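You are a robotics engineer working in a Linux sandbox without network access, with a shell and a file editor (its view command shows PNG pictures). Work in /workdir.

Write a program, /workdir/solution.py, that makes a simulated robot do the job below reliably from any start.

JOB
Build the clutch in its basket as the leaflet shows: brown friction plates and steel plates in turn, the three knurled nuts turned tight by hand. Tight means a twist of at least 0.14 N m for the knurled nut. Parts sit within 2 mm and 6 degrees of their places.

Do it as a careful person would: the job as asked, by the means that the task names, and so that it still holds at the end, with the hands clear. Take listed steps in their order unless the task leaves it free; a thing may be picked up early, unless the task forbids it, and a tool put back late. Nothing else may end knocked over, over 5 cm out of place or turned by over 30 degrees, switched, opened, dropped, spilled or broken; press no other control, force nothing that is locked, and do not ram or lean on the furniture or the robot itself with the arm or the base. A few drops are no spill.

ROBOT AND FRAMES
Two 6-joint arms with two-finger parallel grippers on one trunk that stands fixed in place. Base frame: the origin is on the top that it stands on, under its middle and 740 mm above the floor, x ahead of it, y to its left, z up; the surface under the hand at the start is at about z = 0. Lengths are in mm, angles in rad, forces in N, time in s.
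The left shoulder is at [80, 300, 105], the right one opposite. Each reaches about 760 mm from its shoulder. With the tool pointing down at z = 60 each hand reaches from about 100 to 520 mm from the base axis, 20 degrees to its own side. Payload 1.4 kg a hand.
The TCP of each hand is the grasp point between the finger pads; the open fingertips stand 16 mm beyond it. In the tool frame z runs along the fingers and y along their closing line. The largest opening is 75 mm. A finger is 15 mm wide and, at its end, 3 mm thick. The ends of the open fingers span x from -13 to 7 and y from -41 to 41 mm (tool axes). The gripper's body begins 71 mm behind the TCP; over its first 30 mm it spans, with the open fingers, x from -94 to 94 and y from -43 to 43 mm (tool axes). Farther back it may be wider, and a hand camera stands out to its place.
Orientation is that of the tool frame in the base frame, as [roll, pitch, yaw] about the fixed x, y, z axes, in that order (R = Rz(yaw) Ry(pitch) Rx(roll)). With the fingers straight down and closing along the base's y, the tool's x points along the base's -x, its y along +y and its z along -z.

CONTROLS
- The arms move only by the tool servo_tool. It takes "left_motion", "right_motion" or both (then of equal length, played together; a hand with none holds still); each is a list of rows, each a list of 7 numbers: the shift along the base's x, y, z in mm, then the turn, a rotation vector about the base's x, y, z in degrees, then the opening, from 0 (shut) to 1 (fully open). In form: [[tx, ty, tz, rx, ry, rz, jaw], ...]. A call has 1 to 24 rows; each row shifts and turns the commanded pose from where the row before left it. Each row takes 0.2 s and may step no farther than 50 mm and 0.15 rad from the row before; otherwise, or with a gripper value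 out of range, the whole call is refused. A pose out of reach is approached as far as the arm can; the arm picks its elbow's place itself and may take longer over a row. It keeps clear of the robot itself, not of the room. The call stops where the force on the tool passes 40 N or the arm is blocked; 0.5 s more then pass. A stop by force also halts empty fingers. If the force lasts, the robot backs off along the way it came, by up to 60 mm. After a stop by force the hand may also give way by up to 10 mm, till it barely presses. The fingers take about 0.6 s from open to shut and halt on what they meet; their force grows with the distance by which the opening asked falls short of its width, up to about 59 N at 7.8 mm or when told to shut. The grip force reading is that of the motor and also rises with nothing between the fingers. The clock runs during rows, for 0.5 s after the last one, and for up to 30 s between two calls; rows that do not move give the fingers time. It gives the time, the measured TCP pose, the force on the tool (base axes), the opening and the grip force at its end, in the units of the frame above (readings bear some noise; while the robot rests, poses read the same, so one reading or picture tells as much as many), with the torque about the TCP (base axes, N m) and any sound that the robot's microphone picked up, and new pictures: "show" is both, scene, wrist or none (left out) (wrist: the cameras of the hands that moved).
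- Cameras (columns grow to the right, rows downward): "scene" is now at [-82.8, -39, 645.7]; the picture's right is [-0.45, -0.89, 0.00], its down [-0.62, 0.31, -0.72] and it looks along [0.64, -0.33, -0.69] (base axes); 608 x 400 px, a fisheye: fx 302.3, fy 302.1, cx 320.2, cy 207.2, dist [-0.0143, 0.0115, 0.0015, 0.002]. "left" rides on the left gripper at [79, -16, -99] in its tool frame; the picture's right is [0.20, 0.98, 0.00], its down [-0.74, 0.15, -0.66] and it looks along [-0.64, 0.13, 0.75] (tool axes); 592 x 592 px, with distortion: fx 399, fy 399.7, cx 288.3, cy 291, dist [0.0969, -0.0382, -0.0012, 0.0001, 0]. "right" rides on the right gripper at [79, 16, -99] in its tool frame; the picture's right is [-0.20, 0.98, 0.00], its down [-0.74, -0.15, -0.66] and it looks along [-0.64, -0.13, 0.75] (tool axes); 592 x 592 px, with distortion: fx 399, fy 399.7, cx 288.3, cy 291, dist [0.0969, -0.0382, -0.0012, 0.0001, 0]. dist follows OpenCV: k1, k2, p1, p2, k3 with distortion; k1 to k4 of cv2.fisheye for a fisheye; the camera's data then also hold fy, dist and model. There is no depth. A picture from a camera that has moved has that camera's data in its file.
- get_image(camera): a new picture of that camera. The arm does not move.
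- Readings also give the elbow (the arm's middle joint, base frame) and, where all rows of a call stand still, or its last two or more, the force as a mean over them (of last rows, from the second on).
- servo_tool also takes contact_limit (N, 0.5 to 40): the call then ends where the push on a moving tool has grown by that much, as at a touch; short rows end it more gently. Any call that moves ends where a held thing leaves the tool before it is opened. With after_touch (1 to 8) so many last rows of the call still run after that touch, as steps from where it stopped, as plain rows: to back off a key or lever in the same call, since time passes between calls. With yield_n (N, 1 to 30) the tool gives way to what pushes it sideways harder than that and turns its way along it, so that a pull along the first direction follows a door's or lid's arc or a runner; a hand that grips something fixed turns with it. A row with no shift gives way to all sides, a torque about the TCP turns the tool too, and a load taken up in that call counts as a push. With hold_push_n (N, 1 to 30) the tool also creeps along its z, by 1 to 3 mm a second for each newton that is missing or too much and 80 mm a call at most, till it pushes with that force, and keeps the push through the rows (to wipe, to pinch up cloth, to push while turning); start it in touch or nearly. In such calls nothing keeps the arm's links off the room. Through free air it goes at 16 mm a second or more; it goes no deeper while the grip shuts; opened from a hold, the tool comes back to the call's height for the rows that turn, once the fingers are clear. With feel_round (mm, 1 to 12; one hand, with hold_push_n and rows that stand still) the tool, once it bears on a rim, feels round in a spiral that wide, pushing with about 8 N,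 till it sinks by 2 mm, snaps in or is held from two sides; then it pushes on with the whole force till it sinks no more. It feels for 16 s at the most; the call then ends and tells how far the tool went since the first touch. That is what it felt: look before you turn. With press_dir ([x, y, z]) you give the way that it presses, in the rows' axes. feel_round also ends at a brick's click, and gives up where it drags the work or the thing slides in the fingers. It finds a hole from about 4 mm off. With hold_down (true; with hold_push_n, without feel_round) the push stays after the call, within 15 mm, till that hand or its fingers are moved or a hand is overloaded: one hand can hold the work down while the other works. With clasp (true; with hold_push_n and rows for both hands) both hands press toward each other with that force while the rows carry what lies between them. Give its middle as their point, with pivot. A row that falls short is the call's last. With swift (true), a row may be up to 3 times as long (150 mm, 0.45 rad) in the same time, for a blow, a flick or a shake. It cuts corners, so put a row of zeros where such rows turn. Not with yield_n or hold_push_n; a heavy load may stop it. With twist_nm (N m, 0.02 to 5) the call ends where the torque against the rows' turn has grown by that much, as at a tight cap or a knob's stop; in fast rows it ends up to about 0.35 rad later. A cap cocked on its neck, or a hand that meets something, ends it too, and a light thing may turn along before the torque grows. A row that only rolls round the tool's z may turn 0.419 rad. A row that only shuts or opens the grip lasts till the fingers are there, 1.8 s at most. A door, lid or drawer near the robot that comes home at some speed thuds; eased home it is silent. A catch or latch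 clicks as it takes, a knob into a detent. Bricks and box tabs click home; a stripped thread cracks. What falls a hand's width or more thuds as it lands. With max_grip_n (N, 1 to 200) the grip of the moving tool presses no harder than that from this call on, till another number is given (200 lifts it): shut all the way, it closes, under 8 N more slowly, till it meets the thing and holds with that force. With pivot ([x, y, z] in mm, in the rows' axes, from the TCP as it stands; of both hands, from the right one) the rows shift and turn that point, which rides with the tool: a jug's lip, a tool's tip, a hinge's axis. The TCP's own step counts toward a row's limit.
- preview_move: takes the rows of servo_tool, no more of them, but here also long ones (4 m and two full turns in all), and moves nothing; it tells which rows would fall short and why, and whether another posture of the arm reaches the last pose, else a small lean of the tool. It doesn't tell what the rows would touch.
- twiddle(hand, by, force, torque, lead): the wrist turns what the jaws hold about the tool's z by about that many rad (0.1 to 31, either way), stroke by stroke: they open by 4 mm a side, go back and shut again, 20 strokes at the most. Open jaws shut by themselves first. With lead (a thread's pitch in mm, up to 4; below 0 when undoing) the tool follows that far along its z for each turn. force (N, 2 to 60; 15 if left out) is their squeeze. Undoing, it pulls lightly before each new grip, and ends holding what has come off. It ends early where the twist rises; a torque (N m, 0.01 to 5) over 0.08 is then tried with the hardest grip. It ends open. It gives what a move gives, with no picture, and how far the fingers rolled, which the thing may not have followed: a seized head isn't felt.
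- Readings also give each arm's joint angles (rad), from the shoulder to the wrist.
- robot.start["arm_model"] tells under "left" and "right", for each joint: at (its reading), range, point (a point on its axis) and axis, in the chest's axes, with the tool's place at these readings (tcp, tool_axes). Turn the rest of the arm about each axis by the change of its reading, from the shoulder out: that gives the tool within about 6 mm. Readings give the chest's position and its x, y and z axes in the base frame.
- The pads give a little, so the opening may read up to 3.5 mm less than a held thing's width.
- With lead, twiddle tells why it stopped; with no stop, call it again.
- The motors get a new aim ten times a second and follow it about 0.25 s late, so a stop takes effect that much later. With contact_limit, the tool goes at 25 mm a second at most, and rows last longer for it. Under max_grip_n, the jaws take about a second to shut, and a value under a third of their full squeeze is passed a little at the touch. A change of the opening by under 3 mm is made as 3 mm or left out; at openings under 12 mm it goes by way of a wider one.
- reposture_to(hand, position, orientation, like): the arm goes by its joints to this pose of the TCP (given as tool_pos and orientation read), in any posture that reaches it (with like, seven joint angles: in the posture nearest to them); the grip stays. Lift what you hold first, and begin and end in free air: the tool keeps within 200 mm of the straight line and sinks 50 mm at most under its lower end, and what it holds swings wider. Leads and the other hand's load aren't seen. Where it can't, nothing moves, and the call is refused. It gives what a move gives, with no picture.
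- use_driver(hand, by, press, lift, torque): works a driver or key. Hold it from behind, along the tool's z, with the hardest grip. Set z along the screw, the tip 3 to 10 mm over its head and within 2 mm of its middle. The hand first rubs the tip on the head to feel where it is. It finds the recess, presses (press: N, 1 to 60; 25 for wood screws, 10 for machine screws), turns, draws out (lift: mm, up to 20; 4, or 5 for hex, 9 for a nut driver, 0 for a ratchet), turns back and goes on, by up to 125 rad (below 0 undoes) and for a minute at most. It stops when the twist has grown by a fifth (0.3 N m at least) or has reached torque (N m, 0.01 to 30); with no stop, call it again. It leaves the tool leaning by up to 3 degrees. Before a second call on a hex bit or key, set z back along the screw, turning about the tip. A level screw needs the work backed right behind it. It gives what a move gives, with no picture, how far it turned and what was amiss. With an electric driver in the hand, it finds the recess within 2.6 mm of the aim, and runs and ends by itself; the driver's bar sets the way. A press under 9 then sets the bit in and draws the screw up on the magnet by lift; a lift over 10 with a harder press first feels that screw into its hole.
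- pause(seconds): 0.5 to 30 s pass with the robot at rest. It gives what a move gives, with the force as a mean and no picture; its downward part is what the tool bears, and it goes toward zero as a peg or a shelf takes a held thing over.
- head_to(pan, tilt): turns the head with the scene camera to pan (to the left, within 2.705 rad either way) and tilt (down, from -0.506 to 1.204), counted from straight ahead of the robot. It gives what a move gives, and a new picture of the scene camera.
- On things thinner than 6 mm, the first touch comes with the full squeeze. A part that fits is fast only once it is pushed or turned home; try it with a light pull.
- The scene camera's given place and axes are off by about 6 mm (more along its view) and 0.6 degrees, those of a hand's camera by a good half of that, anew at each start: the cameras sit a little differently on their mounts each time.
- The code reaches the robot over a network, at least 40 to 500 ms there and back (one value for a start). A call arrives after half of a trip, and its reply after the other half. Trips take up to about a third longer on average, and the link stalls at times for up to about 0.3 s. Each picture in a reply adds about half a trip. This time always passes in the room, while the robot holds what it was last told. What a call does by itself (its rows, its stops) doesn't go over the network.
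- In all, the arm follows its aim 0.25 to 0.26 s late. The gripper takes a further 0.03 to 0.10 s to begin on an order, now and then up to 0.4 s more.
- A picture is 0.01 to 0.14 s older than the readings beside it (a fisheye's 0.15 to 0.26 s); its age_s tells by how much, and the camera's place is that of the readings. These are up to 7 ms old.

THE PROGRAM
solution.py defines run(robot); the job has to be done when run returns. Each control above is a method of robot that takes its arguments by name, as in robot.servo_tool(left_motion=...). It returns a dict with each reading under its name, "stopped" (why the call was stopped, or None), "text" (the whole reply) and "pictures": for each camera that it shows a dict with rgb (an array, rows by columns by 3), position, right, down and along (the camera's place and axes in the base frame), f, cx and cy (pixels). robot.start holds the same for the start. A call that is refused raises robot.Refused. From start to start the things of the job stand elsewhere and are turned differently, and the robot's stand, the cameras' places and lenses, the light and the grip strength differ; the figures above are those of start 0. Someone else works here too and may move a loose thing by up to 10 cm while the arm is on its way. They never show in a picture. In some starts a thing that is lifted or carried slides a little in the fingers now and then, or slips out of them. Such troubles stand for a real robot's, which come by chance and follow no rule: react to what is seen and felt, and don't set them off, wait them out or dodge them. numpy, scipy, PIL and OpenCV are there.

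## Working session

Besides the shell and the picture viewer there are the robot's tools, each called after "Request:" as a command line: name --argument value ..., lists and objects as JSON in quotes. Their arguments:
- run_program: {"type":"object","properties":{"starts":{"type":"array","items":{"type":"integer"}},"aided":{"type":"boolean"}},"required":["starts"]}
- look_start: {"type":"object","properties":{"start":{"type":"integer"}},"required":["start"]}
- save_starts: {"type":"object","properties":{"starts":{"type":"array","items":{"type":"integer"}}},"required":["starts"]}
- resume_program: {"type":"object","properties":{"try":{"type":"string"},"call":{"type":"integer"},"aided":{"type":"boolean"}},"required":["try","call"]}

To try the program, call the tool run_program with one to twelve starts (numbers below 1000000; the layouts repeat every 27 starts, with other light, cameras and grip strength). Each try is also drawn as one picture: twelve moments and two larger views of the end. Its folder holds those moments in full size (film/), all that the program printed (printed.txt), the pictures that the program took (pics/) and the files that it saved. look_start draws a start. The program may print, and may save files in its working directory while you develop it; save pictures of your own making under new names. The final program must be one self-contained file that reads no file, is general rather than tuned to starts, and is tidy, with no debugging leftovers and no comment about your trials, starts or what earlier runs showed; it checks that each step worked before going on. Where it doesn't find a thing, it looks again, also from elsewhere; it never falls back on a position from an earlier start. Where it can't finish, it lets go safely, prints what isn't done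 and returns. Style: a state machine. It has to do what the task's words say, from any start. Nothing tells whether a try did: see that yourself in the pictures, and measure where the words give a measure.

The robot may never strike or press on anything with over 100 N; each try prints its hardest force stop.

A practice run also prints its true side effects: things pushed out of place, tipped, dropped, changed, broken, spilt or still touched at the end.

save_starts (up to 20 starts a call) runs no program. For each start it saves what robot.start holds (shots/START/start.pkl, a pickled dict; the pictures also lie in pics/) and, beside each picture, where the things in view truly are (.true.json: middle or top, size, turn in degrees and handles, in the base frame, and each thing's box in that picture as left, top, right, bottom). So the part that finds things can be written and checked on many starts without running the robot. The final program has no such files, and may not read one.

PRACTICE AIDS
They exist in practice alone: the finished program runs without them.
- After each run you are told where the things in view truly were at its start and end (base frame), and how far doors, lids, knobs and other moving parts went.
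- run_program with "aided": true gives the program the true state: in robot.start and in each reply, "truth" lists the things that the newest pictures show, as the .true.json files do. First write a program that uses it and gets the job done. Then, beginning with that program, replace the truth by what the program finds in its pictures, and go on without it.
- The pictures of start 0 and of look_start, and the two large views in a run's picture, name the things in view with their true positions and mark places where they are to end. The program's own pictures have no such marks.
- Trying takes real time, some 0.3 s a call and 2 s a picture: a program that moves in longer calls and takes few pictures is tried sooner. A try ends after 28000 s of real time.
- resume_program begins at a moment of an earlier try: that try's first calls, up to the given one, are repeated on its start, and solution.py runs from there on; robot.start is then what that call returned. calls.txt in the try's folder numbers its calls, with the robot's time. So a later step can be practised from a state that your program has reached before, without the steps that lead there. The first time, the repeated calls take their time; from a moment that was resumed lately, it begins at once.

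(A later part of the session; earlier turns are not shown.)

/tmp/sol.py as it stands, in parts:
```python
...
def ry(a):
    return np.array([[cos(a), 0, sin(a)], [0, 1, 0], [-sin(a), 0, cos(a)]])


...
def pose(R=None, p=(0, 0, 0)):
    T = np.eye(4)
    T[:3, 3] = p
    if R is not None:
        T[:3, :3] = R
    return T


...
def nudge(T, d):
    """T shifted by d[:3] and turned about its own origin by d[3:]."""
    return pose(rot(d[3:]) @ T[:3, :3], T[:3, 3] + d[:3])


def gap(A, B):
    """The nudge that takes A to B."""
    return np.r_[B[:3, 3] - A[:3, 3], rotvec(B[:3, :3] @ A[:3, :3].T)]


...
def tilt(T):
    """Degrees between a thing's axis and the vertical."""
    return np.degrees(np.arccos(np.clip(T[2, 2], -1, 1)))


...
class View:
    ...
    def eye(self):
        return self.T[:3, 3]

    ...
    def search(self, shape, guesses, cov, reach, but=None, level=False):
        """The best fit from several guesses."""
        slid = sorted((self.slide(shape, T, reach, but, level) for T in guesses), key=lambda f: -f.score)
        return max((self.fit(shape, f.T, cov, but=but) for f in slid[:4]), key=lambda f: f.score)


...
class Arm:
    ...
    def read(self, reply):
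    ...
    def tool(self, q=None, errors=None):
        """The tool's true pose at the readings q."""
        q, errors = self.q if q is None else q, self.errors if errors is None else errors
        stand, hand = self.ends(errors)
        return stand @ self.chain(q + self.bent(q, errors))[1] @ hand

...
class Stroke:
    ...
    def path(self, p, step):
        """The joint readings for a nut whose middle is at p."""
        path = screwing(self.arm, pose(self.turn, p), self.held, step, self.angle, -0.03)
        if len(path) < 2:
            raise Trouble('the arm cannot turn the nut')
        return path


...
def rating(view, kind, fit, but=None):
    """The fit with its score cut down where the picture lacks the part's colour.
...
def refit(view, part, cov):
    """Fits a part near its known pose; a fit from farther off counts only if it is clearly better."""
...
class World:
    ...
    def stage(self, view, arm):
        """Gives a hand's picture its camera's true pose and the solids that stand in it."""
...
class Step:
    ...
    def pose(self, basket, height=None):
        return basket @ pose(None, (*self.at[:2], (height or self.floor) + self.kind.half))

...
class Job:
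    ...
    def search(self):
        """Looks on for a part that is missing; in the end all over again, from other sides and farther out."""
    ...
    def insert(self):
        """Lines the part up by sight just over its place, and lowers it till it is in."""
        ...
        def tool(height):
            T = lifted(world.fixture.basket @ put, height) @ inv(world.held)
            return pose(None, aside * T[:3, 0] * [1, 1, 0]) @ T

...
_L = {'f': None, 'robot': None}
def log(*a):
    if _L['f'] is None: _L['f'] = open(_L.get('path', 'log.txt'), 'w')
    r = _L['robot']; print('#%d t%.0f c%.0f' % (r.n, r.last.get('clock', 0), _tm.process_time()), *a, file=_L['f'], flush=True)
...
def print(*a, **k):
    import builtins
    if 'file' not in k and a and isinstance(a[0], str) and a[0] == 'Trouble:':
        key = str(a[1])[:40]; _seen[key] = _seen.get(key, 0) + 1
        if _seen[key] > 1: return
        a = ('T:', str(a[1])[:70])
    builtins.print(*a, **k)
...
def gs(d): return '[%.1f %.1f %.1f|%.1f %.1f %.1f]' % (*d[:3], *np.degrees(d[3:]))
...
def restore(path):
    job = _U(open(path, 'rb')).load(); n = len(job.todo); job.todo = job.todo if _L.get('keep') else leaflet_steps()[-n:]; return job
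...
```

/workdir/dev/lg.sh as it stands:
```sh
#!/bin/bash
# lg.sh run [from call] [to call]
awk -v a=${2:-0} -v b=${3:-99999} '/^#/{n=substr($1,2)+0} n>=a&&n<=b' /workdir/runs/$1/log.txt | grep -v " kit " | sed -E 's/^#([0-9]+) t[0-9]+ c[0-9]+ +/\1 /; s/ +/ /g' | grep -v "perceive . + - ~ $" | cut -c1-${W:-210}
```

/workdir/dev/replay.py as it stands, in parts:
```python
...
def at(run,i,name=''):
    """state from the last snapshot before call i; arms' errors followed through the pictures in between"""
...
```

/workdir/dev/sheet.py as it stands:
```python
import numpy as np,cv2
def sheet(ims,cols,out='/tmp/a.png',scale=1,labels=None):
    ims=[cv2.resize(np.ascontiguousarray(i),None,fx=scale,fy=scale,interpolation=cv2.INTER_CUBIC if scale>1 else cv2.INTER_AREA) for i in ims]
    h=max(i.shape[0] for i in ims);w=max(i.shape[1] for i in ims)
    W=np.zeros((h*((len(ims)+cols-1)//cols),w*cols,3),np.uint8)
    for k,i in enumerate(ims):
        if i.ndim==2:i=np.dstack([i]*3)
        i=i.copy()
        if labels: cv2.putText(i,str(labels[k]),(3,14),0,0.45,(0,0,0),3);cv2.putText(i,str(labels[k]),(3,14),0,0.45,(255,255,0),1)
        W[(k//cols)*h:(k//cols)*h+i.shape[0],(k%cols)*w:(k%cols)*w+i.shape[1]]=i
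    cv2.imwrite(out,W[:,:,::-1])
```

```bash
cd /workdir; cat src/f_find.py
```

```text
# ---------------------------------------------------------------- finding things

RING = Shape(3).circle(51, 0)
LYING = [rz(radians(a)) @ ry(pi / 2) for a in range(0, 360, 20)]
LEANING = [rz(radians(a)) @ ry(radians(t)) for t, step in ((25, 60), (48, 36), (70, 30), (115, 36))
           for a in range(0, 360, step)]
FOUND, CLEAR = 0.42, 0.62       # the scores at which a part's model counts as fitting, and as fitting beyond doubt


def on_bench(P, margin=0):
    return np.all((P[..., :2] > BENCH[0] + margin) & (P[..., :2] < BENCH[1] - margin), axis=-1)


def plan_grid(low, high, step, z):
    X, Y = np.meshgrid(np.arange(low[0], high[0], step), np.arange(low[1], high[1], step))
    return np.dstack([X, Y, 0 * X + z])


def tints(view, table_points=None):
    """Redness, blueness and brightness of each pixel as logarithms, counted from those of the table."""
    if 'tints' not in view.cache:
        g = np.log(cv2.GaussianBlur(view.rgb.astype(np.float32), (0, 0), 0.7 if view.fisheye else 1.2) + 6)
        tint = np.dstack([g[..., 0] - g[..., 1], g[..., 2] - g[..., 1], g[..., 1]])
        if table_points is None:
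            table_points = view.ground(pixel_grid(view, 10), 0)
            table_points = table_points[on_bench(table_points)]
            table_points = table_points[view.shows(table_points)]
        values = sample(tint, view.project(table_points)) if len(table_points) else tint[::8, ::8].reshape(-1, 3)
        values = values[(values[:, 2] > 3.9) & (np.abs(values[:, :2]).max(1) < 0.45)]
        table = [-0.1, -0.05, 4.8]
        if len(values) > 30:
            greenness = -values[:, 0] - values[:, 1]
            greenest = values[(greenness > np.percentile(greenness, 50)) & (values[:, 0] < np.percentile(values[:, 0], 60))]
            table = np.median(greenest if len(greenest) else values, 0)
        view.cache['tints'] = tint - np.float32(table)
    return view.cache['tints']


def coloured(tint, colour):
    red, blue, bright = np.moveaxis(tint, -1, 0)
    if colour == 'red':
        return (red > 0.45) & (red + 2 * blue > 0.35)
    if colour == 'yellow':
        return (blue < -0.38) & (red < -0.8 * blue - 0.12) & (red > 0.02)
    if colour == 'brown':
        return (red > 0.33) & (red > -0.9 * blue) & (red + 2 * blue < 0.35)
    if colour == 'cream':
        return (red > 0.07) & (red < 0.33) & (blue < -0.03) & (blue > -0.45) & (bright > 0.15)
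    if colour == 'blue':
        return (blue > 0.25) & (red < -0.2)
    if colour == 'table':
        return (np.abs(red + blue) < 0.06) & (np.abs(red) < 0.11) & (np.abs(bright) < 0.7)
    metal = (red + blue > 0.07) & (blue > -0.04) & (red > 0.02) & (red < 0.3) & (blue < 0.35)
    return metal | (bright < -1.25) if colour == 'metal' else metal & (bright < 0.25)


def find_fixture(view):
    """The fixture's pose in the base frame, from a picture of the scene camera."""
    step, half = 6, 70
    grid = plan_grid((-400, -950), (1050, 950), step, 10)
    uv = view.project(grid)
    ahead = plan_grid((80, -400), (500, 400), 10, 0).reshape(-1, 3)
    tint = sample(tints(view, ahead[view.framed(view.project(ahead))]), uv)
    picture = np.float32(np.dstack([coloured(tint, 'cream'), coloured(tint, 'blue')]) & view.framed(uv)[..., None])
    guesses = []
    for yaw in radians(np.arange(0, 360, 5)):
        P = plan_grid([-half * step] * 2, [half * step + 1] * 2, step, 0) @ rz(yaw)
        x, y = P[..., 0], np.abs(P[..., 1])
        rack = np.maximum(np.abs(x - 135) - 22, np.abs(y - 240) - 150)
        stand = np.min([norm(P[..., :2] - at, axis=-1) for at in STANDS], axis=0)
        cream = 1.0 * ((rack < 0) | (stand < 24)) - 0.8 * (((rack > 5) & (rack < 30)) | ((stand > 30) & (stand < 42)))
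        square = np.maximum(np.abs(x), y)
        blue = 3.0 * (square < 70) - 1.5 * ((square > 80) & (square < 110))
        _, score, _, (i, j) = cv2.minMaxLoc(cv2.matchTemplate(picture, np.float32(np.dstack([cream, blue])), cv2.TM_CCORR))
        guesses.append((score, pose(rz(yaw), grid[j + half, i + half] * [1, 1, 0])))
    fits = [view.fit(Fixture(), T, spread(15, 6, 0.7, 4), sigmas=(5, 4, 3, 2, 1.5, 1, 0.7))
            for _, T in sorted(guesses, key=lambda g: -g[0])[:2]]
    return max(fits, key=lambda f: f.score)


def find_leaflet(view):
    guesses = [pose(None, (222, y, 0)) for y in range(-120, 141, 12)]
    fits = [view.fit(LEAFLET, T, spread(15, 1, 0.5, 3), sigmas=(4, 2, 1)) for T in guesses]

    def contrast(fit):
        """Paper inside the outline, something darker outside."""
        heights = np.linspace(0.1, 0.9, 9)
        sides = [np.c_[134 * heights, 0 * heights + y, 265 * heights] for y in (-204, 204, -219, 219)]
        bright = [sample(tints(view), view.project(apply(fit.T, P)))[:, 2] for P in sides]
        return np.clip(np.r_[bright[0] - bright[2], bright[1] - bright[3]], -0.3, 0.3).mean()

    return max(fits, key=lambda f: f.score + 2 * contrast(f))


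def agreement(view, shape, T, but=None):
    """How well the picture's edges run along the shape's."""
    P, D = view.edges(shape, T, but)
    if len(P) < 8:
        return 0.0
    uv, n = view.trace(apply(T, P), D @ T[:3, :3].T)
    return (sample(view.grain(), uv) * np.c_[n[:, 0] ** 2 - n[:, 1] ** 2, 2 * n[:, 0] * n[:, 1]]).sum(1).mean()


def share(view, colour, P, but=None):
    """The share of the points P, as far as they show, that have a colour."""
    P = P[view.shows(P, but)] if len(P) else P
    return coloured(sample(tints(view), view.project(P)), colour).mean() if len(P) else 0.0


def hoop(T, radius):
    a = np.linspace(0, 2 * pi, 61)[1:]
    return apply(T, np.c_[radius * cos(a), radius * sin(a), 0 * a])


def pixel_grid(view, step):
    return plan_grid((step / 2, step / 2), view.rgb.shape[1::-1], step, 0)[..., :2].reshape(-1, 2)


def ring_places(view, z):
    """Where circles of a plate's size show at about the height z."""
    step = 2.0
    corners = view.ground(pixel_grid(view, 24), z)
    corners = corners[on_bench(corners) & (norm(corners - view.eye, axis=1) < SIGHT)]
    if len(corners) < 4:
        return []
    grid = plan_grid(corners.min(0) - 50, corners.max(0) + 50, step, z)
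    uv = view.project(grid)
    flat = sample(cv2.GaussianBlur(view.soft, (0, 0), 1.2), uv)
    gx, gy = cv2.Sobel(flat, -1, 1, 0) / 8, cv2.Sobel(flat, -1, 0, 1) / 8
    xx, yy, xy = (gx * gx).sum(2), (gy * gy).sum(2), (gx * gy).sum(2)
    m = np.sqrt(xx + yy) + 1e-6
    weight = np.float32(view.framed(uv)) / ((m + 6) * m)
    X, Y = np.meshgrid(*[np.arange(-58, 59, step)] * 2)
    r = np.hypot(X, Y) + 1e-6
    band = np.exp(-0.5 * ((r - 51) / 1.6) ** 2)
    kernels = np.float32([X * X - Y * Y, 2 * X * Y] / r ** 2 * band / band.sum())
    match = sum(cv2.filter2D(image * weight, -1, kernel, borderType=cv2.BORDER_CONSTANT)
                for image, kernel in zip((xx - yy, 2 * xy), kernels))
    brown = np.float32(coloured(sample(tints(view), uv), 'brown') & view.framed(uv))
    lining = np.float32(np.abs(r - 44.7) < 5.5)
    match += 0.5 * cv2.filter2D(brown, -1, (lining - 0.5 * (r < 58) * (1 - lining)) / lining.sum(), borderType=cv2.BORDER_CONSTANT)
    peaks = (match == cv2.dilate(match, np.ones((13, 13)))) & (match > 0.1)
    return list(grid[peaks][np.argsort(-match[peaks])][:10])


def fringe(view, kind, T, but):
    """Points just outside a part's outline, but for those that others of its kind stand behind."""
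    skin = apply(T, kind.shape.skin(2))
    hull = view.project(skin)
    hull = hull[ConvexHull(hull).vertices]
    along = np.r_[0, np.cumsum(norm(np.roll(hull, -1, 0) - hull, axis=1))]
    uv = np.c_[[np.interp(np.linspace(0, along[-1], 60), along, np.r_[c, c[0]]) for c in hull.T]].T
    uv += unit(uv - uv.mean(0)) * (2.5 + view.scale(T[:3, 3]))
    rays = view.rays(uv)
    for owner, shape, other in view.solids:
        if shape is kind.shape and owner is not but and len(rays):
            rays = rays[~view.behind(shape, other, view.eye + 1000 * rays)]
    return view.eye + rays * norm(T[:3, 3] - view.eye)


def buried(kind, T):
    """Whether a small part would lie inside a rack, and not upright in its row of holes."""
    x, y, z = np.abs(apply(T, kind.shape.skin(2)) - (135, 0, 0)).T
    return np.mean((x < 20) & (np.abs(y - 240) < 148) & (z < 10)) > 0.15 and (abs(T[0, 3] - 135) > 5 or tilt(T) % 170 > 10)


def rating(view, kind, fit, but=None):
    """The fit with its score cut down where the picture lacks the part's colour.

    Dark metal has faint edges on the table; it gains where its colour ends at its outline.
    """
    if fit.count < (80 if kind in PLATES else 30) or (kind in SMALL and buried(kind, fit.T)):
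        return Fit(fit.T)
    score = fit.score
    if kind in PLATES:
        if but is None and abs(unit(view.eye - fit.T[:3, 3]) @ fit.T[:3, 2]) < 0.25:
            return Fit(fit.T)
        face = hoop(lifted(fit.T, -4 if kind is PRESSURE else kind.half), 45)
        brown = share(view, 'brown', face, but)
        colour = brown / 0.4 if kind is FRICTION else 1.3 - 2 * brown - 1.5 * share(view, 'table', face, but)
    else:
        skin, round_it = apply(fit.T, kind.shape.skin(2) * [0.85, 0.85, 0.9]), fringe(view, kind, fit.T, but)
        colour = share(view, kind.colour, skin, but) / 0.5
        if kind.colour in ('red', 'yellow'):
            colour = min(colour / 1.5, 1) - 0.7 * share(view, kind.colour, round_it, but)
        else:
            score += 0.25 * max(share(view, 'metal', skin, but) - share(view, 'metal', round_it, but) - 0.45, 0)
    return Fit(fit.T, score * np.clip(colour, 0, 1), fit.count, fit.info)


def plate_at(view, p, but=None):
    """The plate whose rim shows near the point p: its kind and its fit."""
    leans = [np.eye(3)] + [rot(rz(a) @ [0.2, 0, 0]) for a in np.arange(4) * pi / 2]
    rims = []
    for R in leans:
        rims.append(view.fit(RING, pose(R, p), spread(6, 8, 8, 1), sigmas=(5, 3, 2, 1), but=but))
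        if rims[0].score > 0.6 or rims[0].count < 25:
            break
    rim = max(rims, key=lambda f: f.score)
    if rim.score < 0.3 or rim.count < 25:
        return None, Fit(rim.T)
    if share(view, 'brown', hoop(rim.T, 45), but) > 0.25:
        kinds = [FRICTION]
    else:
        kinds = [PRESSURE, STEEL] if share(view, 'metal', hoop(rim.T, 30), but) > 0.6 else [STEEL, PRESSURE]
    found = []
    for kind in kinds:
        middle = pose(None, (0, 0, 4 if kind is PRESSURE else -kind.half))
        levels = [rim.T, pose(None, rim.T[:3, 3])] + ([rim.T @ pose(None, (0, 0, 6))] if kind is PRESSURE else [])
        turns = np.arange(0, kind.fold, 6 if kind is PRESSURE else 4)
        poses = sorted((T @ middle @ pose(rz(radians(a))) for T in levels for a in turns),
                       key=lambda T: -agreement(view, kind.shape, T, but))
        found += [(kind, rating(view, kind, view.fit(kind.shape, T, spread(5, 8, 6, 5), but=but), but)) for T in poses[:2]]
        if found[-1][1].score > 0.55:
            break
    return max(found, key=lambda f: f[1].score)


def blobs(view, colour):
    """Patches of a colour, of about a small part's size, that no known thing accounts for: middle pixel and mask."""
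    mask = coloured(tints(view), colour)
    v, u = np.nonzero(mask[::2, ::2])
    if not len(u):
        return []
    ground = view.ground(2 * np.c_[u, v], 2)
    free = on_bench(ground, 25) & (norm(ground - view.eye, axis=1) < SIGHT)
    plain = colour in ('grey', 'metal')
    dark = tints(view)[2 * v, 2 * u, 2] < -0.7
    for owner, shape, T in view.solids:
        # A small part may lie on the fixture or on a plate; there only a clear colour tells it from them.
        bears = isinstance(owner, Fixture) or (isinstance(owner, Part) and owner.kind in PLATES)
        if not bears or (plain and shape not in (STAND, RACK)):
            test = free & ~dark if shape in (FRICTION.shape, STEEL.shape) else free
            free[np.flatnonzero(test)[view.behind(shape, T, ground[test], 2.0)]] = False
    keep = np.zeros(mask[::2, ::2].shape, np.uint8)
    keep[v[free], u[free]] = 1
    mask = np.uint8(mask) & np.kron(keep, np.ones((2, 2), np.uint8))[:mask.shape[0], :mask.shape[1]]
    mask = cv2.morphologyEx(cv2.morphologyEx(mask, cv2.MORPH_CLOSE, np.ones((3, 3))), cv2.MORPH_OPEN, np.ones((5, 5)))
    count, labels, stats, middles = cv2.connectedComponentsWithStats(mask)
    found = []
    for k in range(1, count):
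        area = stats[k, cv2.CC_STAT_AREA] / view.scale(view.ground(middles[k], 10)) ** 2
        if (110 if plain else 70) < area < 1500 and view.framed(middles[k], 12):
            found.append((middles[k], labels == k))
    return found


def silhouette(view, kind, T):
    image = np.zeros(view.rgb.shape[:2], np.uint8)
    outline = cv2.convexHull(np.float32(view.project(apply(T, kind.shape.skin(2)))))
    return cv2.fillConvexPoly(image, np.int32(16 * outline), 1, shift=4) > 0


def resting(kind, R, level):
    """The height of the middle of a part that lies on a level with the turn R."""
    return level - (kind.shape.skin(2) @ R[2]).min()


def seal_contrast(view, T):
    """How much darker than its races the bearing's seal shows."""
    face = T @ pose(None, (0, 0, 5 * np.sign(apply(inv(T), view.eye)[2])))
    outer, seal, inner = (np.median(sample(tints(view), view.project(hoop(face, r)))[:, 2]) for r in (11.8, 9, 6.1))
    return min(outer, inner) - seal


def leaning(T, slack=6):
    """Whether a part neither stands nor lies level."""
    return slack < tilt(T) % 90 < 90 - slack


def levels(view, kind, pixel, floor):
    """The heights that a small part could stand on where a pixel shows it; floor has points on all that could bear it."""
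    for x, y, z in POCKETS.get(kind, ()):
        if norm(np.cross((x, y, z + kind.half) - view.eye, view.rays(pixel))) < 5:
            return [z]
    found, floor = [], floor[norm(np.cross(floor - view.eye, view.rays(pixel)), axis=1) < 25]
    for level in np.arange(0.0, 100, 2):
        below = floor[np.abs(floor[:, :2] - view.ground(pixel, level + kind.half)[:2]).max(1) < 5, 2]
        top = below.max() if len(below) else 0.0
        if (abs(top - level) <= 1 or level == 0) and all(abs(min(top, level + 1) - z) > 1.5 for z in found):
            found.append(top if level else 0.0)
    return sorted(found)[:4]


def small_part_at(view, kinds, pixel, mask, floor):
    """The small part that a patch shows: its kind and its fit. It stands, it lies, or it leans on something."""
    def guess(kind, R, level):
        return pose(R, view.ground(pixel, resting(kind, R, level)))

    def rated(kind, fit):
        fit = rating(view, kind, fit)
        fit.score *= min(1.0, 0.35 + (silhouette(view, kind, fit.T) & mask).sum() / mask.sum() / 1.3)
        if kind is BEARING:
            fit.score *= np.clip(seal_contrast(view, fit.T) / 0.35, 0, 1)
        propped = norm(floor[floor[:, 2] > 4] - fit.T[:3, 3], axis=1).min() < np.hypot(kind.radius, kind.half) + 3
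        fit.score -= 0.03 * (tilt(fit.T) % 174 > 6) + leaning(fit.T) * (0.07 * (kind.colour == 'grey') + 0.1 * (not propped))
        return kind, fit

    def tried(kind, turns, heights, cov, count):
        turns = [R for R in turns if R[2, 2] > -0.1 or not kind.either_way]
        slid = [view.slide(kind.shape, guess(kind, R, z), reach, level=True) for R, z in product(turns, heights)]
        return [rated(kind, view.fit(kind.shape, fit.T, cov, sigmas=(4, 3, 2.5, 1.5, 1, 0.7)))
                for fit in sorted(slid, key=lambda f: -f.score)[:count]]

    reach, found = int(9 * view.scale(view.ground(pixel, 10))) + 2, []
    heights = {kind: levels(view, kind, pixel, floor) for kind in kinds}
    for kind in kinds:
        found += tried(kind, [np.eye(3), rx(pi)], heights[kind], spread(5, 0.15, 0.7, 1), 8)
    for kind in kinds if max(fit.score for _, fit in found) < CLEAR else []:
        found += tried(kind, LYING, heights[kind], spread(5, 0.15, 0.7, 15), 6) if kind is not RETAINER else []
        found += tried(kind, LEANING, heights[kind][:1], spread(5, 2, 15, 15), 5)
    return max(found, key=lambda f: f[1].score)
```

View /tmp/a.png

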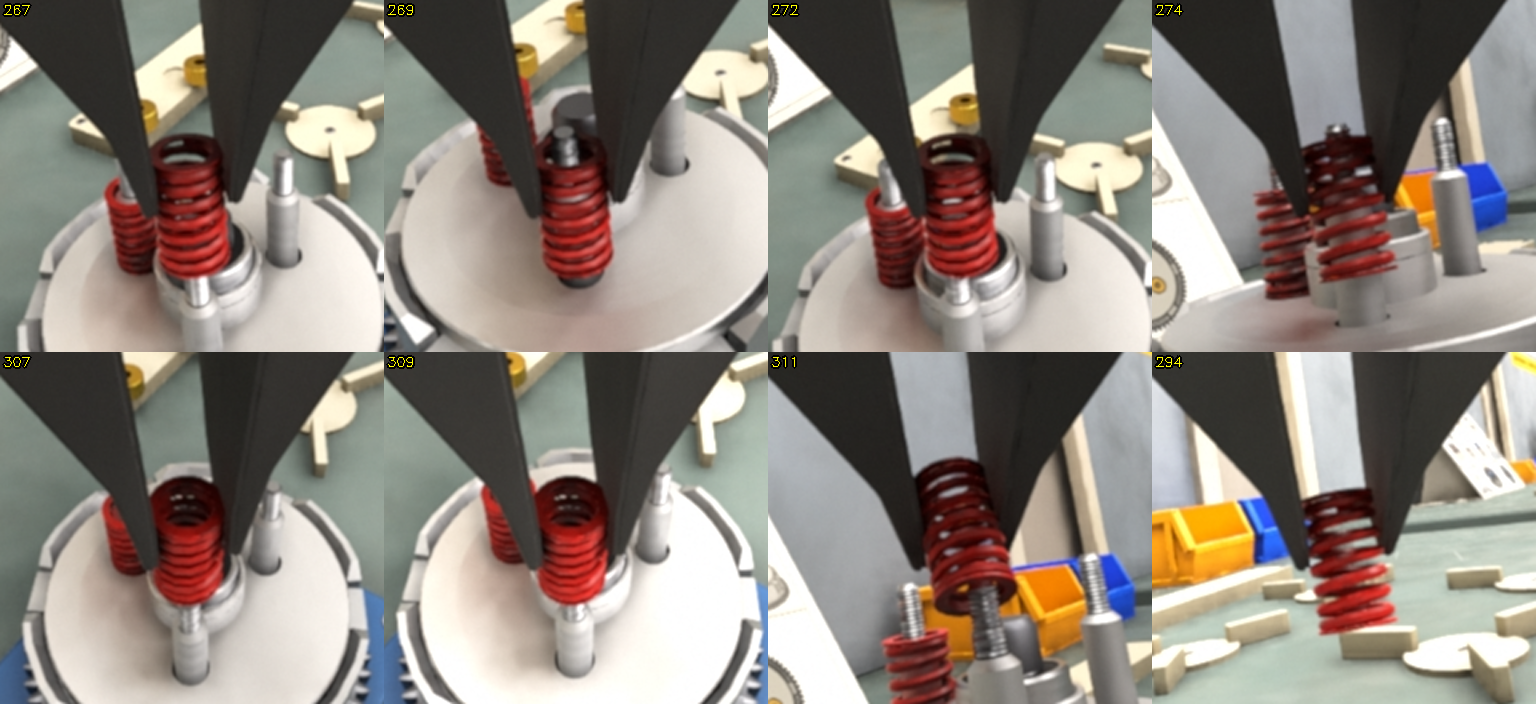

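```bash
cd /workdir; cat > /tmp/jumps.py <<'E'
import re,glob,numpy as np,sys
for f in sorted(sum([glob.glob(f'/workdir/runs/{p}_*/log.txt') for p in sys.argv[1:]],[])):
    kind=state=None;prev=None
    for l in open(f):
        m=re.search(r'== (\w+) (\w*)',l)
        if m:
            state=m[1]
            if state=='grasp': kind=m[2];prev=None
        m=re.match(r'#(\d+).*weigh (\w+) ([\d.]+) \[(\S+) (\S+) (\S+)\|(\S+) (\S+) (\S+)\] part \((\S+),(\S+),(\S+) t(\d+).*?(TRUE.*)?$',l.strip())
        if m:
            d=np.array([float(x) for x in m.groups()[3:9]])
            t=re.search(r'TRUE\((\S+),(\S+),(\S+) t(\d+)',l)
            if np.linalg.norm(d[3:5])>11 or np.linalg.norm(d[:3])>4 or m[2]=='False':
                print(f.split('/')[-2][2:],m[1],kind,state,m[2],'prev',prev,'now',m[3],d,'est t',m[13],'z',m[12],'true',t and (t[4],t[3]))
            prev=m[3]
E
python /tmp/jumps.py 019 020 023
```

```text
9_start90 522 nut put_down False prev 0.58 now 0.04 [0. 0. 0. 0. 0. 0.] est t 6 z 53.7 true ('7', '52.0')
9_start93 150 nut put_down False prev 0.59 now 0.05 [0. 0. 0. 0. 0. 0.] est t 1 z 51.7 true ('5', '55.0')
0_start110 166 PP insert True prev 0.62 now 0.54 [-0.4 -0.2  4.  -0.1 -0.6 -3.3] est t 0 z 118.5 true ('0', '119.0')
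0_start111 121 F grasp True prev None now 0.65 [-4.   0.1  0.3 -1.7 -0.3  2.6] est t 2 z 51.2 true ('2', '50.0')
0_start121 292 spr grasp True prev None now 0.54 [-1.1  0.8 -0.8 -1.3 16.3  1.1] est t 14 z 63.8 true ('1', '64.0')
3_start132 691 nut put_down False prev 0.65 now 0.27 [0. 0. 0. 0. 0. 0.] est t 1 z 51.8 true None
3_start139 272 spr insert True prev 0.49 now 0.52 [-1.   0.5 -0.7 -1.7 29.6  0.9] est t 30 z 116.9 true ('1', '114.0')
3_start139 294 spr put_down True prev 0.57 now 0.65 [ 1.   0.5  0.6 -0.4 11.1  0.7] est t 11 z 56.3 true ('10', '56.0')
3_start139 309 spr insert True prev 0.52 now 0.52 [-0.8  0.1 -5.1 -1.8 48.   1. ] est t 48 z 123.7 true ('1', '119.0')
3_start139 311 spr insert True prev 0.52 now 0.39 [ 2.2 -1.5  0.6  1.  36.4 -0.8] est t 28 z 111.4 true ('29', '111.0')
3_start139 314 spr insert True prev 0.39 now 0.47 [  1.3   0.4   0.6   0.  -14.8  -0.7] est t 14 z 118.1 true ('13', '114.0')
3_start139 331 spr insert True prev 0.62 now 0.51 [ 0.7 -0.5  0.3 -0.3 15.5  3.2] est t 12 z 94.9 true ('10', '92.0')
3_start139 348 spr grasp True prev None now 0.53 [ 0.7  0.2  0.6 -1.  12.2  1.6] est t 83 z 55.9 true ('83', '54.0')
3_start144 558 nut put_down False prev 0.60 now 0.04 [0. 0. 0. 0. 0. 0.] est t 1 z 50.9 true ('4', '51.0')
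```

```bash
cd /workdir; cat > /tmp/w1.py <<'E'
import sys; sys.path.insert(0,'/workdir/dev')
from replay import *
for run,i in (('023_start139',272),('023_start139',309),('023_start139',307),('023_start139',267)):
    job,view,arm=at(run,i,'insert');w=job.world;part=w.load;tool=arm.tool()
    frame = np.kron(np.eye(2), tool[:3, :3]);sizes=[2, 0.5, 2, 2, 6, 2]
    cov = frame @ np.diag(np.r_[sizes[:3], radians(sizes[3:])] ** 2) @ frame.T
    fit=refit(view,part,cov);print(run,i,'near %.2f'%fit.score,gs(gap(w.held,inv(tool)@fit.T)))
    pad = pose(None, (0, 0, 12))
    for a in (0, -8, 8, -17, 17, -28, 28, -42, 42):
        g=tool @ pad @ pose(ry(radians(a))) @ inv(pad) @ w.held
        f=rating(view,part.kind,view.search(part.kind.shape,[g],cov,28,but=part),part);print('   ',a,'%.2f n%d'%(f.score,f.count),gs(gap(w.held,inv(tool)@f.T)))
E
python /tmp/w1.py
```

```text
023_start139 272 near 0.52 [-2.4 -0.7 3.4|-0.2 7.4 0.2]
    0 0.46 n168 [-0.7 0.1 0.8|-0.0 -1.7 0.0]
    -8 0.46 n167 [2.1 0.8 -2.7|1.4 -10.3 -0.3]
    8 0.54 n145 [-3.1 -0.9 4.2|-0.5 11.4 0.2]
    -17 0.33 n163 [0.1 0.0 4.0|-0.8 -18.0 0.2]
    17 0.46 n164 [-0.1 0.2 0.2|-0.6 17.2 0.2]
    -28 0.24 n147 [-2.3 -0.9 4.6|2.2 -23.7 -0.0]
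    28 0.56 n130 [-0.9 0.4 -1.7|-2.3 35.6 1.6]
    -42 0.20 n128 [-2.4 -0.1 3.1|-0.4 -33.1 0.2]
    42 0.47 n88 [2.5 1.2 -3.7|-1.4 47.7 0.5]
023_start139 309 near 0.53 [-2.0 -0.3 3.1|0.1 0.3 -0.0]
    0 0.53 n138 [-2.0 -0.3 3.0|0.2 0.3 -0.0]
    -8 0.53 n158 [1.4 0.5 -0.5|2.3 -8.1 0.2]
    8 0.38 n137 [-1.3 0.0 -0.4|-0.0 7.3 -0.1]
    -17 0.43 n149 [0.9 -0.2 2.7|0.7 -13.0 0.3]
    17 0.30 n116 [-3.9 -1.4 -4.0|1.8 12.4 -0.0]
    -28 0.29 n133 [-2.0 0.5 -3.8|3.3 -27.9 0.7]
    28 0.40 n132 [-1.5 -0.6 -3.3|-3.3 29.6 1.2]
    -42 0.25 n130 [-4.5 -1.3 -4.1|3.3 -44.4 1.2]
    42 0.59 n113 [-0.2 0.2 -5.9|-1.7 48.2 1.2]
023_start139 307 near 0.52 [-1.7 -0.4 2.7|0.1 0.3 -0.0]
    0 0.52 n137 [-1.8 -0.4 2.7|0.1 0.3 -0.0]
    -8 0.51 n158 [1.6 0.4 -0.7|2.5 -8.1 0.2]
    8 0.45 n142 [-1.1 0.0 -0.7|0.3 6.7 -0.1]
    -17 0.42 n150 [1.3 -0.1 2.1|0.6 -13.4 0.3]
    17 0.32 n131 [0.7 -1.0 -3.9|0.5 18.3 0.1]
    -28 0.27 n132 [-2.9 0.7 -2.8|1.4 -28.5 0.3]
    28 0.40 n124 [-0.8 -0.8 -3.6|0.2 34.8 0.0]
    -42 0.26 n132 [-4.7 -1.5 -4.2|2.3 -43.9 0.8]
    42 0.39 n124 [-0.9 -0.7 -3.5|1.0 36.1 -0.3]
023_start139 267 near 0.53 [-0.2 0.0 0.3|0.9 -0.9 -0.3]
    0 0.53 n169 [-0.2 0.0 0.3|0.9 -0.9 -0.2]
    -8 0.40 n169 [1.2 0.4 -2.3|2.1 -11.9 -0.2]
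    8 0.51 n147 [-2.5 -0.7 3.4|-0.8 9.2 0.2]
    -17 0.39 n165 [-1.3 -0.9 6.6|2.9 -15.2 -0.2]
    17 0.45 n162 [-2.8 -0.2 3.5|0.9 16.2 -0.6]
    -28 0.29 n183 [1.9 -0.0 2.9|-1.5 -24.0 0.4]
    28 0.51 n145 [2.3 0.8 -5.5|-4.4 34.7 2.9]
    -42 0.17 n148 [-2.1 -0.3 1.9|1.2 -41.1 0.2]
    42 0.51 n88 [2.4 0.9 -5.1|-5.1 38.7 3.0]
```

```bash
cd /workdir; cat > /tmp/spr.py <<'E'
import re,glob,numpy as np,sys
for f in sorted(sum([glob.glob(f'/workdir/runs/{p}_*/log.txt') for p in sys.argv[2:]],[])):
    kind=state=None;out=[]
    for l in open(f):
        m=re.search(r'== (\w+) (\w*)',l)
        if m:
            state=m[1]
            if state=='grasp':
                kind=m[2]
                if kind==sys.argv[1]: out.append('|')
        m=re.match(r'#(\d+).*weigh (\w+) ([\d.]+) \[(\S+) (\S+) (\S+)\|(\S+) (\S+) (\S+)\] part \((\S+),(\S+),(\S+) t(\d+).*?(TRUE.*)?$',l.strip())
        if m and kind==sys.argv[1]:
            t=re.search(r'TRUE\((\S+),(\S+),(\S+) t(\d+)',l)
            out.append('%s%s/%s'%(state[0],m[13],t[4] if t else '?')+('(%.0f)'%float(m[12]) if float(m[12])<95 and state=='insert' else ''))
    print(f.split('/')[-2][9:],' '.join(out))
E
python /tmp/spr.py spr 019 020 023
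```

```text
100 | g1/1 i1/1 i0/1 i0/1(80) | g4/4 i1/1 i1/0 i0/0(76) | g0/0 i1/0 i0/0 i0/1(76)
104 | g1/1 i0/0 i1/0 i1/1(75) | g2/1 i1/1 i1/1 i1/0(75) | g1/0 i0/1 i0/0 i1/1(74) i1/1 i1/1(74) i1/1 i1/1(74) i1/1 i1/1(74)
109 | g0/1 i1/1 i1/0 i1/0(76) | g1/0 i1/1 i0/0 i0/0(75) | g1/1 i0/0 i0/0 i0/0(76)
85 | g1/1 i1/0 i1/0 i2/1(75) | g1/1 i0/0 i1/0 i1/1(77) | g1/0 i1/1 i0/0 i3/1(76)
88 | g1/1 i0/0 i0/0 i1/0(76) | g0/1 i0/1 i0/1 i0/0(76) | g1/0 i1/0 i0/1 i1/1(76)
89 | g1/1 i1/1 i0/1 i2/1(76) | g1/1 i2/1 i0/0 i1/1(76) | g5/5 i0/0 i1/0 i0/0(76)
90 | g3/1 p1/3 | g0/1 i9/10 i0/1 i1/1(75) | g1/1 i0/1 i0/1 i1/1(76) | g1/0 i0/1 i0/0 i1/0(75)
92 | g1/1 i0/0 i0/1 i0/0(76) | g1/0 i1/1 i1/1 i1/1(75) | g1/1 i1/1 i0/0 i0/0(76)
93 | g3/3 i1/1 i0/0 i1/0(75) | g0/1 i1/1 i1/1 i1/1(76) | g0/1 i1/2 i1/1 i1/0(77)
95 | g2/2 i1/1 i0/1 i0/1(75) | g0/1 i1/0 i0/1 i1/1(75) | g2/0 i1/1 i1/1 i8/9(85) i2/1 i2/1(75)
96 | g1/1 i1/1 i0/1 i3/2(76) | g2/3 i1/1 i1/0 i1/1(74) | g3/3 i10/9 i0/0 i1/1(76)
97 | g0/? i1/? i0/? i2/?(76) | g5/? i0/? i0/? i1/?(75) | g4/? i1/? i0/? i1/?(75)
108 | g2/1 i1/2 i0/1 i0/1(75) | g1/1 i1/1 i0/1 i0/1(76) | g1/1 i1/1 i0/1 i0/0(75)
110 | g0/0 i1/0 i0/0 i1/0(76) | g0/0 i2/2 i0/1 i1/1(76) | g2/1 i0/1 i0/1 i1/0(75)
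111 | g2/1 i1/1 i1/0 i1/1(76) | g3/4 i1/2 i1/1 i1/2(77) | g3/1 i1/1 i1/0 i0/1(75)
113 | g3/4 i9/9 i0/0 i1/0(75) | g4/4 i1/0 i1/0 i0/1(75) | g3/3 i0/0 i1/1 i1/0(76)
114 | g1/1 i15/15 i0/1 i1/0(75) | g1/1 i0/0 i0/0 i1/1(76) | g5/5 i1/0 i0/0 i1/0(74)
118 | g7/1 i1/6 i1/6 i2/5(78) | g3/3 i0/0 i1/0 i1/1(76) | g4/1 i5/4 i1/1 i1/1(76)
121 | g2/1 i1/1 i0/0 i1/1(75) | g1/1 i1/1 i0/0 i1/1(76) | g14/1 p1/15 | g1/0 i1/1 i0/1 i5/1(74)
125 | g4/4 i9/9 i0/0 i1/0(75) | g1/1 i1/0 i0/1 i1/0(77) | g0/0 i1/1 i1/1 i0/0(75)
126 | g1/1 i0/0 i0/0 i0/0(75) | g4/3 i0/0 i0/0 i0/0(76) | g1/1 i0/0 i1/1 i1/0(76)
128 | g1/1 i10/10 i0/0 i0/0(75) | g2/3 i1/0 i0/0 i1/0(75) | g1/1 i0/0 i1/0 i1/1(76)
129 | g0/0 i1/1 i1/1 i1/1(76) | g4/3 i1/1 i0/0 i0/0(75) | g1/1 i0/0 i0/0 i1/0(75)
130 | g1/1 i2/0 i0/1 i1/1(75) | g2/1 p1/1 | g1/1 i1/1 i0/0 i1/0(75) | g1/0 i1/1 i1/0 i0/1(76)
132 | g3/? i1/? i0/? i1/?(76) | g0/? i1/? i1/? i1/?(76) | g1/? i1/? i0/? i1/?(76)
133 | g1/0 i0/1 i0/1 i0/0(75) | g3/2 i3/1 i2/2 i1/0(75) | g2/1 i1/1 i0/1 i1/0(76)
134 | g2/? i1/? i1/? i1/?(75) | | g1/? p2/? | g0/? i0/? i0/? i0/?(75) | g1/? i1/? i0/? i0/?(76)
139 | g6/0 i1/6 i0/6 i1/6(78) | g7/1 i1/8 i1/8 i7/7(83) i30/1 i7/8(84) i2/1 i3/2(79) i1/1 i15/6 i3/12 i1/11(77) r2/12 p11/10 | g1/1 i1/1 i48/1 i28/29 i14/13 i15/7 i7/15(91) i1/9(78) i7/12 i4/10(83) i7/15 i12/10(95) r14/10 p82/83 | g83/83 p93/90 | g90/90 p1/1 | g1/1 i1/0 i0/0 i2/1(75) | g1/1 i0/1 i0/1 i1/1(76)
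142 | g1/1 i2/1 i0/1 i1/1(75) | g1/1 i4/1 i1/4 i3/4(76) | g1/1 i1/1 i0/1 i1/1(76)
144 | g3/1 p1/2 | g0/0 i0/0 i1/0 i1/0(75) | g0/1 i0/1 i0/2 i1/1(76) | g1/1 i0/0 i1/0 i0/0(75)
146 | g1/0 i0/0 i1/0 i1/1(75) | g1/1 i0/0 i0/0 i1/1(75) | g2/1 i1/1 i0/0 i1/0(76)
147 | g2/3 i0/1 i1/1 i2/1(76) | g1/0 i1/1 i1/1 i0/1(74) | g1/1 i0/0 i1/1 i2/0(75)
149 | g2/1 i1/1 i0/1 i2/1(75) | g1/1 i1/1 i0/1 i1/1(76) | g3/3 i0/0 i0/0 i0/0(75)
150 | g1/1 i1/0 i1/1 i2/1(75) | g3/3 i1/0 i0/0 i1/0(75) | g3/3 i9/9 i1/0 i0/0(76)
154 | g1/0 p1/1
158 | g0/1 i0/1 i1/1 i1/0(75) | g1/0 i1/0 i1/1 i0/1(75) | g1/1 i0/0 i0/0 i0/0(75)
```

```bash
cd /workdir; cat > /tmp/w2.py <<'E'
import sys,re; sys.path.insert(0,'/workdir/dev')
from replay import *
def cases(run,kind):
    k=state=None
    L=open(f'/workdir/runs/{run}/log.txt').read().split('\n')
    for j,l in enumerate(L):
        m=re.search(r'== (\w+) (\w*)',l)
        if m:
            state=m[1]
            if state=='grasp': k=m[2]
        m=re.match(r'#(\d+).*weigh True ([\d.]+) \[(\S+) (\S+) (\S+)\|(\S+) (\S+) (\S+)\] part \((\S+),(\S+),(\S+) t(\d+).*TRUE\((\S+),(\S+),(\S+) t(\d+)',l)
        if m and k==kind and state=='grasp' and '== insert' in L[j+2]+L[j+3]:
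            yield int(m[1]),np.array([float(x) for x in m.groups()[2:8]]),int(m[12]),int(m[16])
for run in sys.argv[1:]:
  for i,d,e,t in cases(run,'spr'):
    f=min(f for f in glob.glob(f'/workdir/runs/{run}/snap/*insert.pkl') if int(f.split('/')[-1][:4])>=i)
    job0,view,arm=at(run,i,'choose');rb=S._L['robot']
    job=restore(f);w=job.world;a=w.right if arm.hand=='right' else w.left
    a.__dict__.update({k:v for k,v in arm.__dict__.items() if k!='robot'});w.held=nudge(w.held,-np.r_[d[:3],radians(d[3:])]);w.stage(view,a)
    part=w.load;tool=a.tool()
    frame = np.kron(np.eye(2), tool[:3, :3]);out=[]
    for sizes in ([2, 0.5, 2, 2, 6, 2],[2,.5,2,1,1.5,1]):
      cov = frame @ np.diag(np.r_[sizes[:3], radians(sizes[3:])] ** 2) @ frame.T
      for sig in ((1.5, 1, 0.7), (3, 2, 1.5, 1, 0.7), (6, 4, 2.5, 1.5, 1, 0.7)):
        ft=rating(view,part.kind,view.fit(part.kind.shape,part.T,cov,sigmas=sig,but=part),part);out.append('%.2f t%.0f'%(ft.score,tilt(ft.T)))
      out.append('|')
    print(run[9:],i,'est',e,'true',t,'prior %.0f'%tilt(part.T),' '.join(out))
E
python /tmp/w2.py 023_start139 020_start118 020_start113 023_start142 019_start96; dev/lg.sh 019_start104 | grep -B3 -A12 "grasp spr" | tail -22 | cut -c1-200
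```

```text
139 246 est 6 true 0 prior 1 0.55 t6 0.55 t6 0.54 t11 | 0.55 t5 0.60 t0 0.55 t5 |
139 263 est 7 true 1 prior 1 0.32 t3 0.57 t7 0.50 t9 | 0.34 t2 0.60 t0 0.60 t0 |
139 305 est 1 true 1 prior 1 0.58 t1 0.58 t1 0.36 t15 | 0.58 t1 0.58 t1 0.58 t1 |
139 376 est 1 true 1 prior 1 0.59 t1 0.59 t1 0.31 t13 | 0.59 t1 0.59 t1 0.59 t1 |
139 396 est 1 true 1 prior 1 0.59 t1 0.59 t1 0.59 t1 | 0.59 t1 0.59 t1 0.59 t1 |
118 243 est 7 true 1 prior 1 0.56 t7 0.55 t7 0.56 t12 | 0.63 t1 0.63 t1 0.63 t1 |
118 259 est 3 true 3 prior 3 0.61 t3 0.61 t3 0.51 t9 | 0.61 t3 0.61 t3 0.61 t3 |
118 277 est 4 true 1 prior 1 0.60 t4 0.60 t4 0.60 t4 | 0.61 t1 0.61 t1 0.61 t1 |
113 256 est 3 true 4 prior 4 0.60 t3 0.50 t7 0.50 t9 | 0.60 t3 0.60 t3 0.60 t3 |
113 273 est 4 true 4 prior 4 0.59 t4 0.59 t4 0.52 t10 | 0.59 t4 0.59 t4 0.59 t4 |
113 291 est 3 true 3 prior 3 0.62 t3 0.62 t3 0.56 t7 | 0.62 t3 0.62 t3 0.62 t3 |
142 269 est 1 true 1 prior 1 0.68 t1 0.69 t1 0.57 t8 | 0.69 t1 0.69 t1 0.69 t1 |
142 287 est 1 true 1 prior 1 0.65 t1 0.66 t1 0.61 t4 | 0.66 t1 0.65 t1 0.65 t1 |
142 318 est 1 true 1 prior 1 0.68 t1 0.69 t1 0.61 t10 | 0.68 t1 0.69 t1 0.68 t1 |
96 230 est 1 true 1 prior 0 0.60 t1 0.61 t1 0.46 t9 | 0.61 t1 0.60 t1 0.61 t1 |
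96 248 est 2 true 3 prior 3 0.43 t7 0.57 t2 0.48 t6 | 0.33 t4 0.57 t2 0.57 t2 |
96 265 est 3 true 3 prior 2 0.60 t3 0.59 t3 0.60 t3 | 0.60 t3 0.60 t3 0.60 t3 |
241 weigh True 0.51 [-0.3 -0.2 -0.1|0.8 -0.9 -0.2] part (-13.5,23.4,116.6 t1 y-60) w15.4 F [ 1.6 -2.4 0.8] TRUE(-14.0,25.0,117.0 t1 y87 z[103.0, 131.0])
243 weigh True 0.60 [0.1 0.2 0.0|-0.6 0.0 0.2] part (-12.4,22.3,74.9 t1 y-60) w15.4 F [ 1.8 -2.4 1.9] TRUE(-13.0,23.0,75.0 t0 y87 z[61.0, 89.0])
244 grip 26 -> 26.3 tool (-13.2,23.1,94.4 t165 y120)
245 == check 
246 seated spr 0.66 n0 (-12.9,23.0,75.4 t1 y0) off [0.4 0.1 0.9|-0.6 -0.3 -0.0] TRUE(-13.0,23.0,75.0 t0 y87 z[61.0, 89.0]) turn 0.1
246 == choose todo7
246 == inspect spr(175.1,450.6,13.9 t0 y-0)s1.3TRUE(175.0,451.0,14.0 t0 y12 z[0.0, 28.0]) 
246 plan spr(175.1,450.6,13.9 t0 y-0)s1.3 l cost 12.0 slant 22 w17 held [ 5.17 0. 19.97] q [-0.13 0.35 1.79 0.59 1.57 0.08] -> seat (-13.2,-22.9,74.5 t0 y-78)
248 perceive l + - ~ spr(178.9,451.3,14.0 t0 y-0)s2.3
248 == grasp spr(178.9,451.3,14.0 t0 y-0)s2.3TRUE(175.0,451.0,14.0 t0 y12 z[0.0, 28.0]) 
252 grip 0 -> 15.4 tool (176.3,450.5,33.3 t158 y-172)
254 weigh True 0.59 [-0.7 0.6 -0.5|-0.4 0.2 0.1] part (178.0,451.8,54.3 t1 y8) w15.4 F [ 0.1 -0.1 -1.2] TRUE(174.0,451.0,53.0 t0 y13 z[39.0, 67.0])
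254 == carry 
255 == insert 
256 weigh True 0.68 [0.0 0.0 -0.0|0.5 -0.3 -0.2] part (-11.6,-22.7,129.6 t0 y-93) w15.4 F [-0.9 2.3 -1.2] TRUE(-12.0,-20.0,131.0 t1 y-88 z[117.0, 145.0])
258 weigh True 0.64 [-0.0 0.0 -0.0|-0.0 -0.0 0.0] part (-12.0,-21.6,116.0 t0 y-93) w15.4 F [ 2.4 -2. 1.1] TRUE(-12.0,-18.0,118.0 t0 y-88 z[104.0, 132.0])
260 weigh True 0.63 [-0.0 0.0 -0.0|0.0 -0.9 -0.0] part (-13.4,-25.1,73.7 t1 y-93) w15.4 F [ 3.6 -5.2 3.1] TRUE(-14.0,-22.0,75.0 t1 y-88 z[61.0, 89.0])
263 weigh True 0.64 [0.0 -0.0 0.0|0.1 0.9 -0.0] part (-13.8,-22.2,116.8 t1 y-93) w15.4 F [ 1.2 -0.7 0.1] TRUE(-14.0,-19.0,118.0 t1 y-88 z[104.0, 133.0])
265 weigh True 0.66 [-0.0 0.0 -0.1|-0.2 -0.8 0.1] part (-13.0,-24.9,73.8 t1 y-94) w15.4 F [ 2.9 -3.6 3. ] TRUE(-13.0,-22.0,75.0 t1 y-89 z[61.0, 89.0])
268 weigh True 0.64 [0.0 -0.1 0.0|0.2 0.9 -0.1] part (-14.7,-23.0,118.0 t1 y-94) w15.4 F [-0.1 -1.8 0.7] TRUE(-15.0,-20.0,120.0 t1 y-89 z[106.0, 134.0])
270 weigh True 0.64 [-0.0 0.0 -0.1|-0.1 -1.0 0.0] part (-13.6,-25.0,73.8 t1 y-93) w15.4 F [ 2.2 -4.3 3.3] TRUE(-14.0,-22.0,75.0 t1 y-89 z[61.0, 89.0])
273 weigh True 0.63 [0.0 -0.1 0.0|0.2 0.9 -0.1] part (-13.3,-22.6,117.5 t1 y-93) w15.4 F [ 0.5 -1.4 -0.4] TRUE(-14.0,-19.0,119.0 t1 y-88 z[105.0, 133.0])
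```

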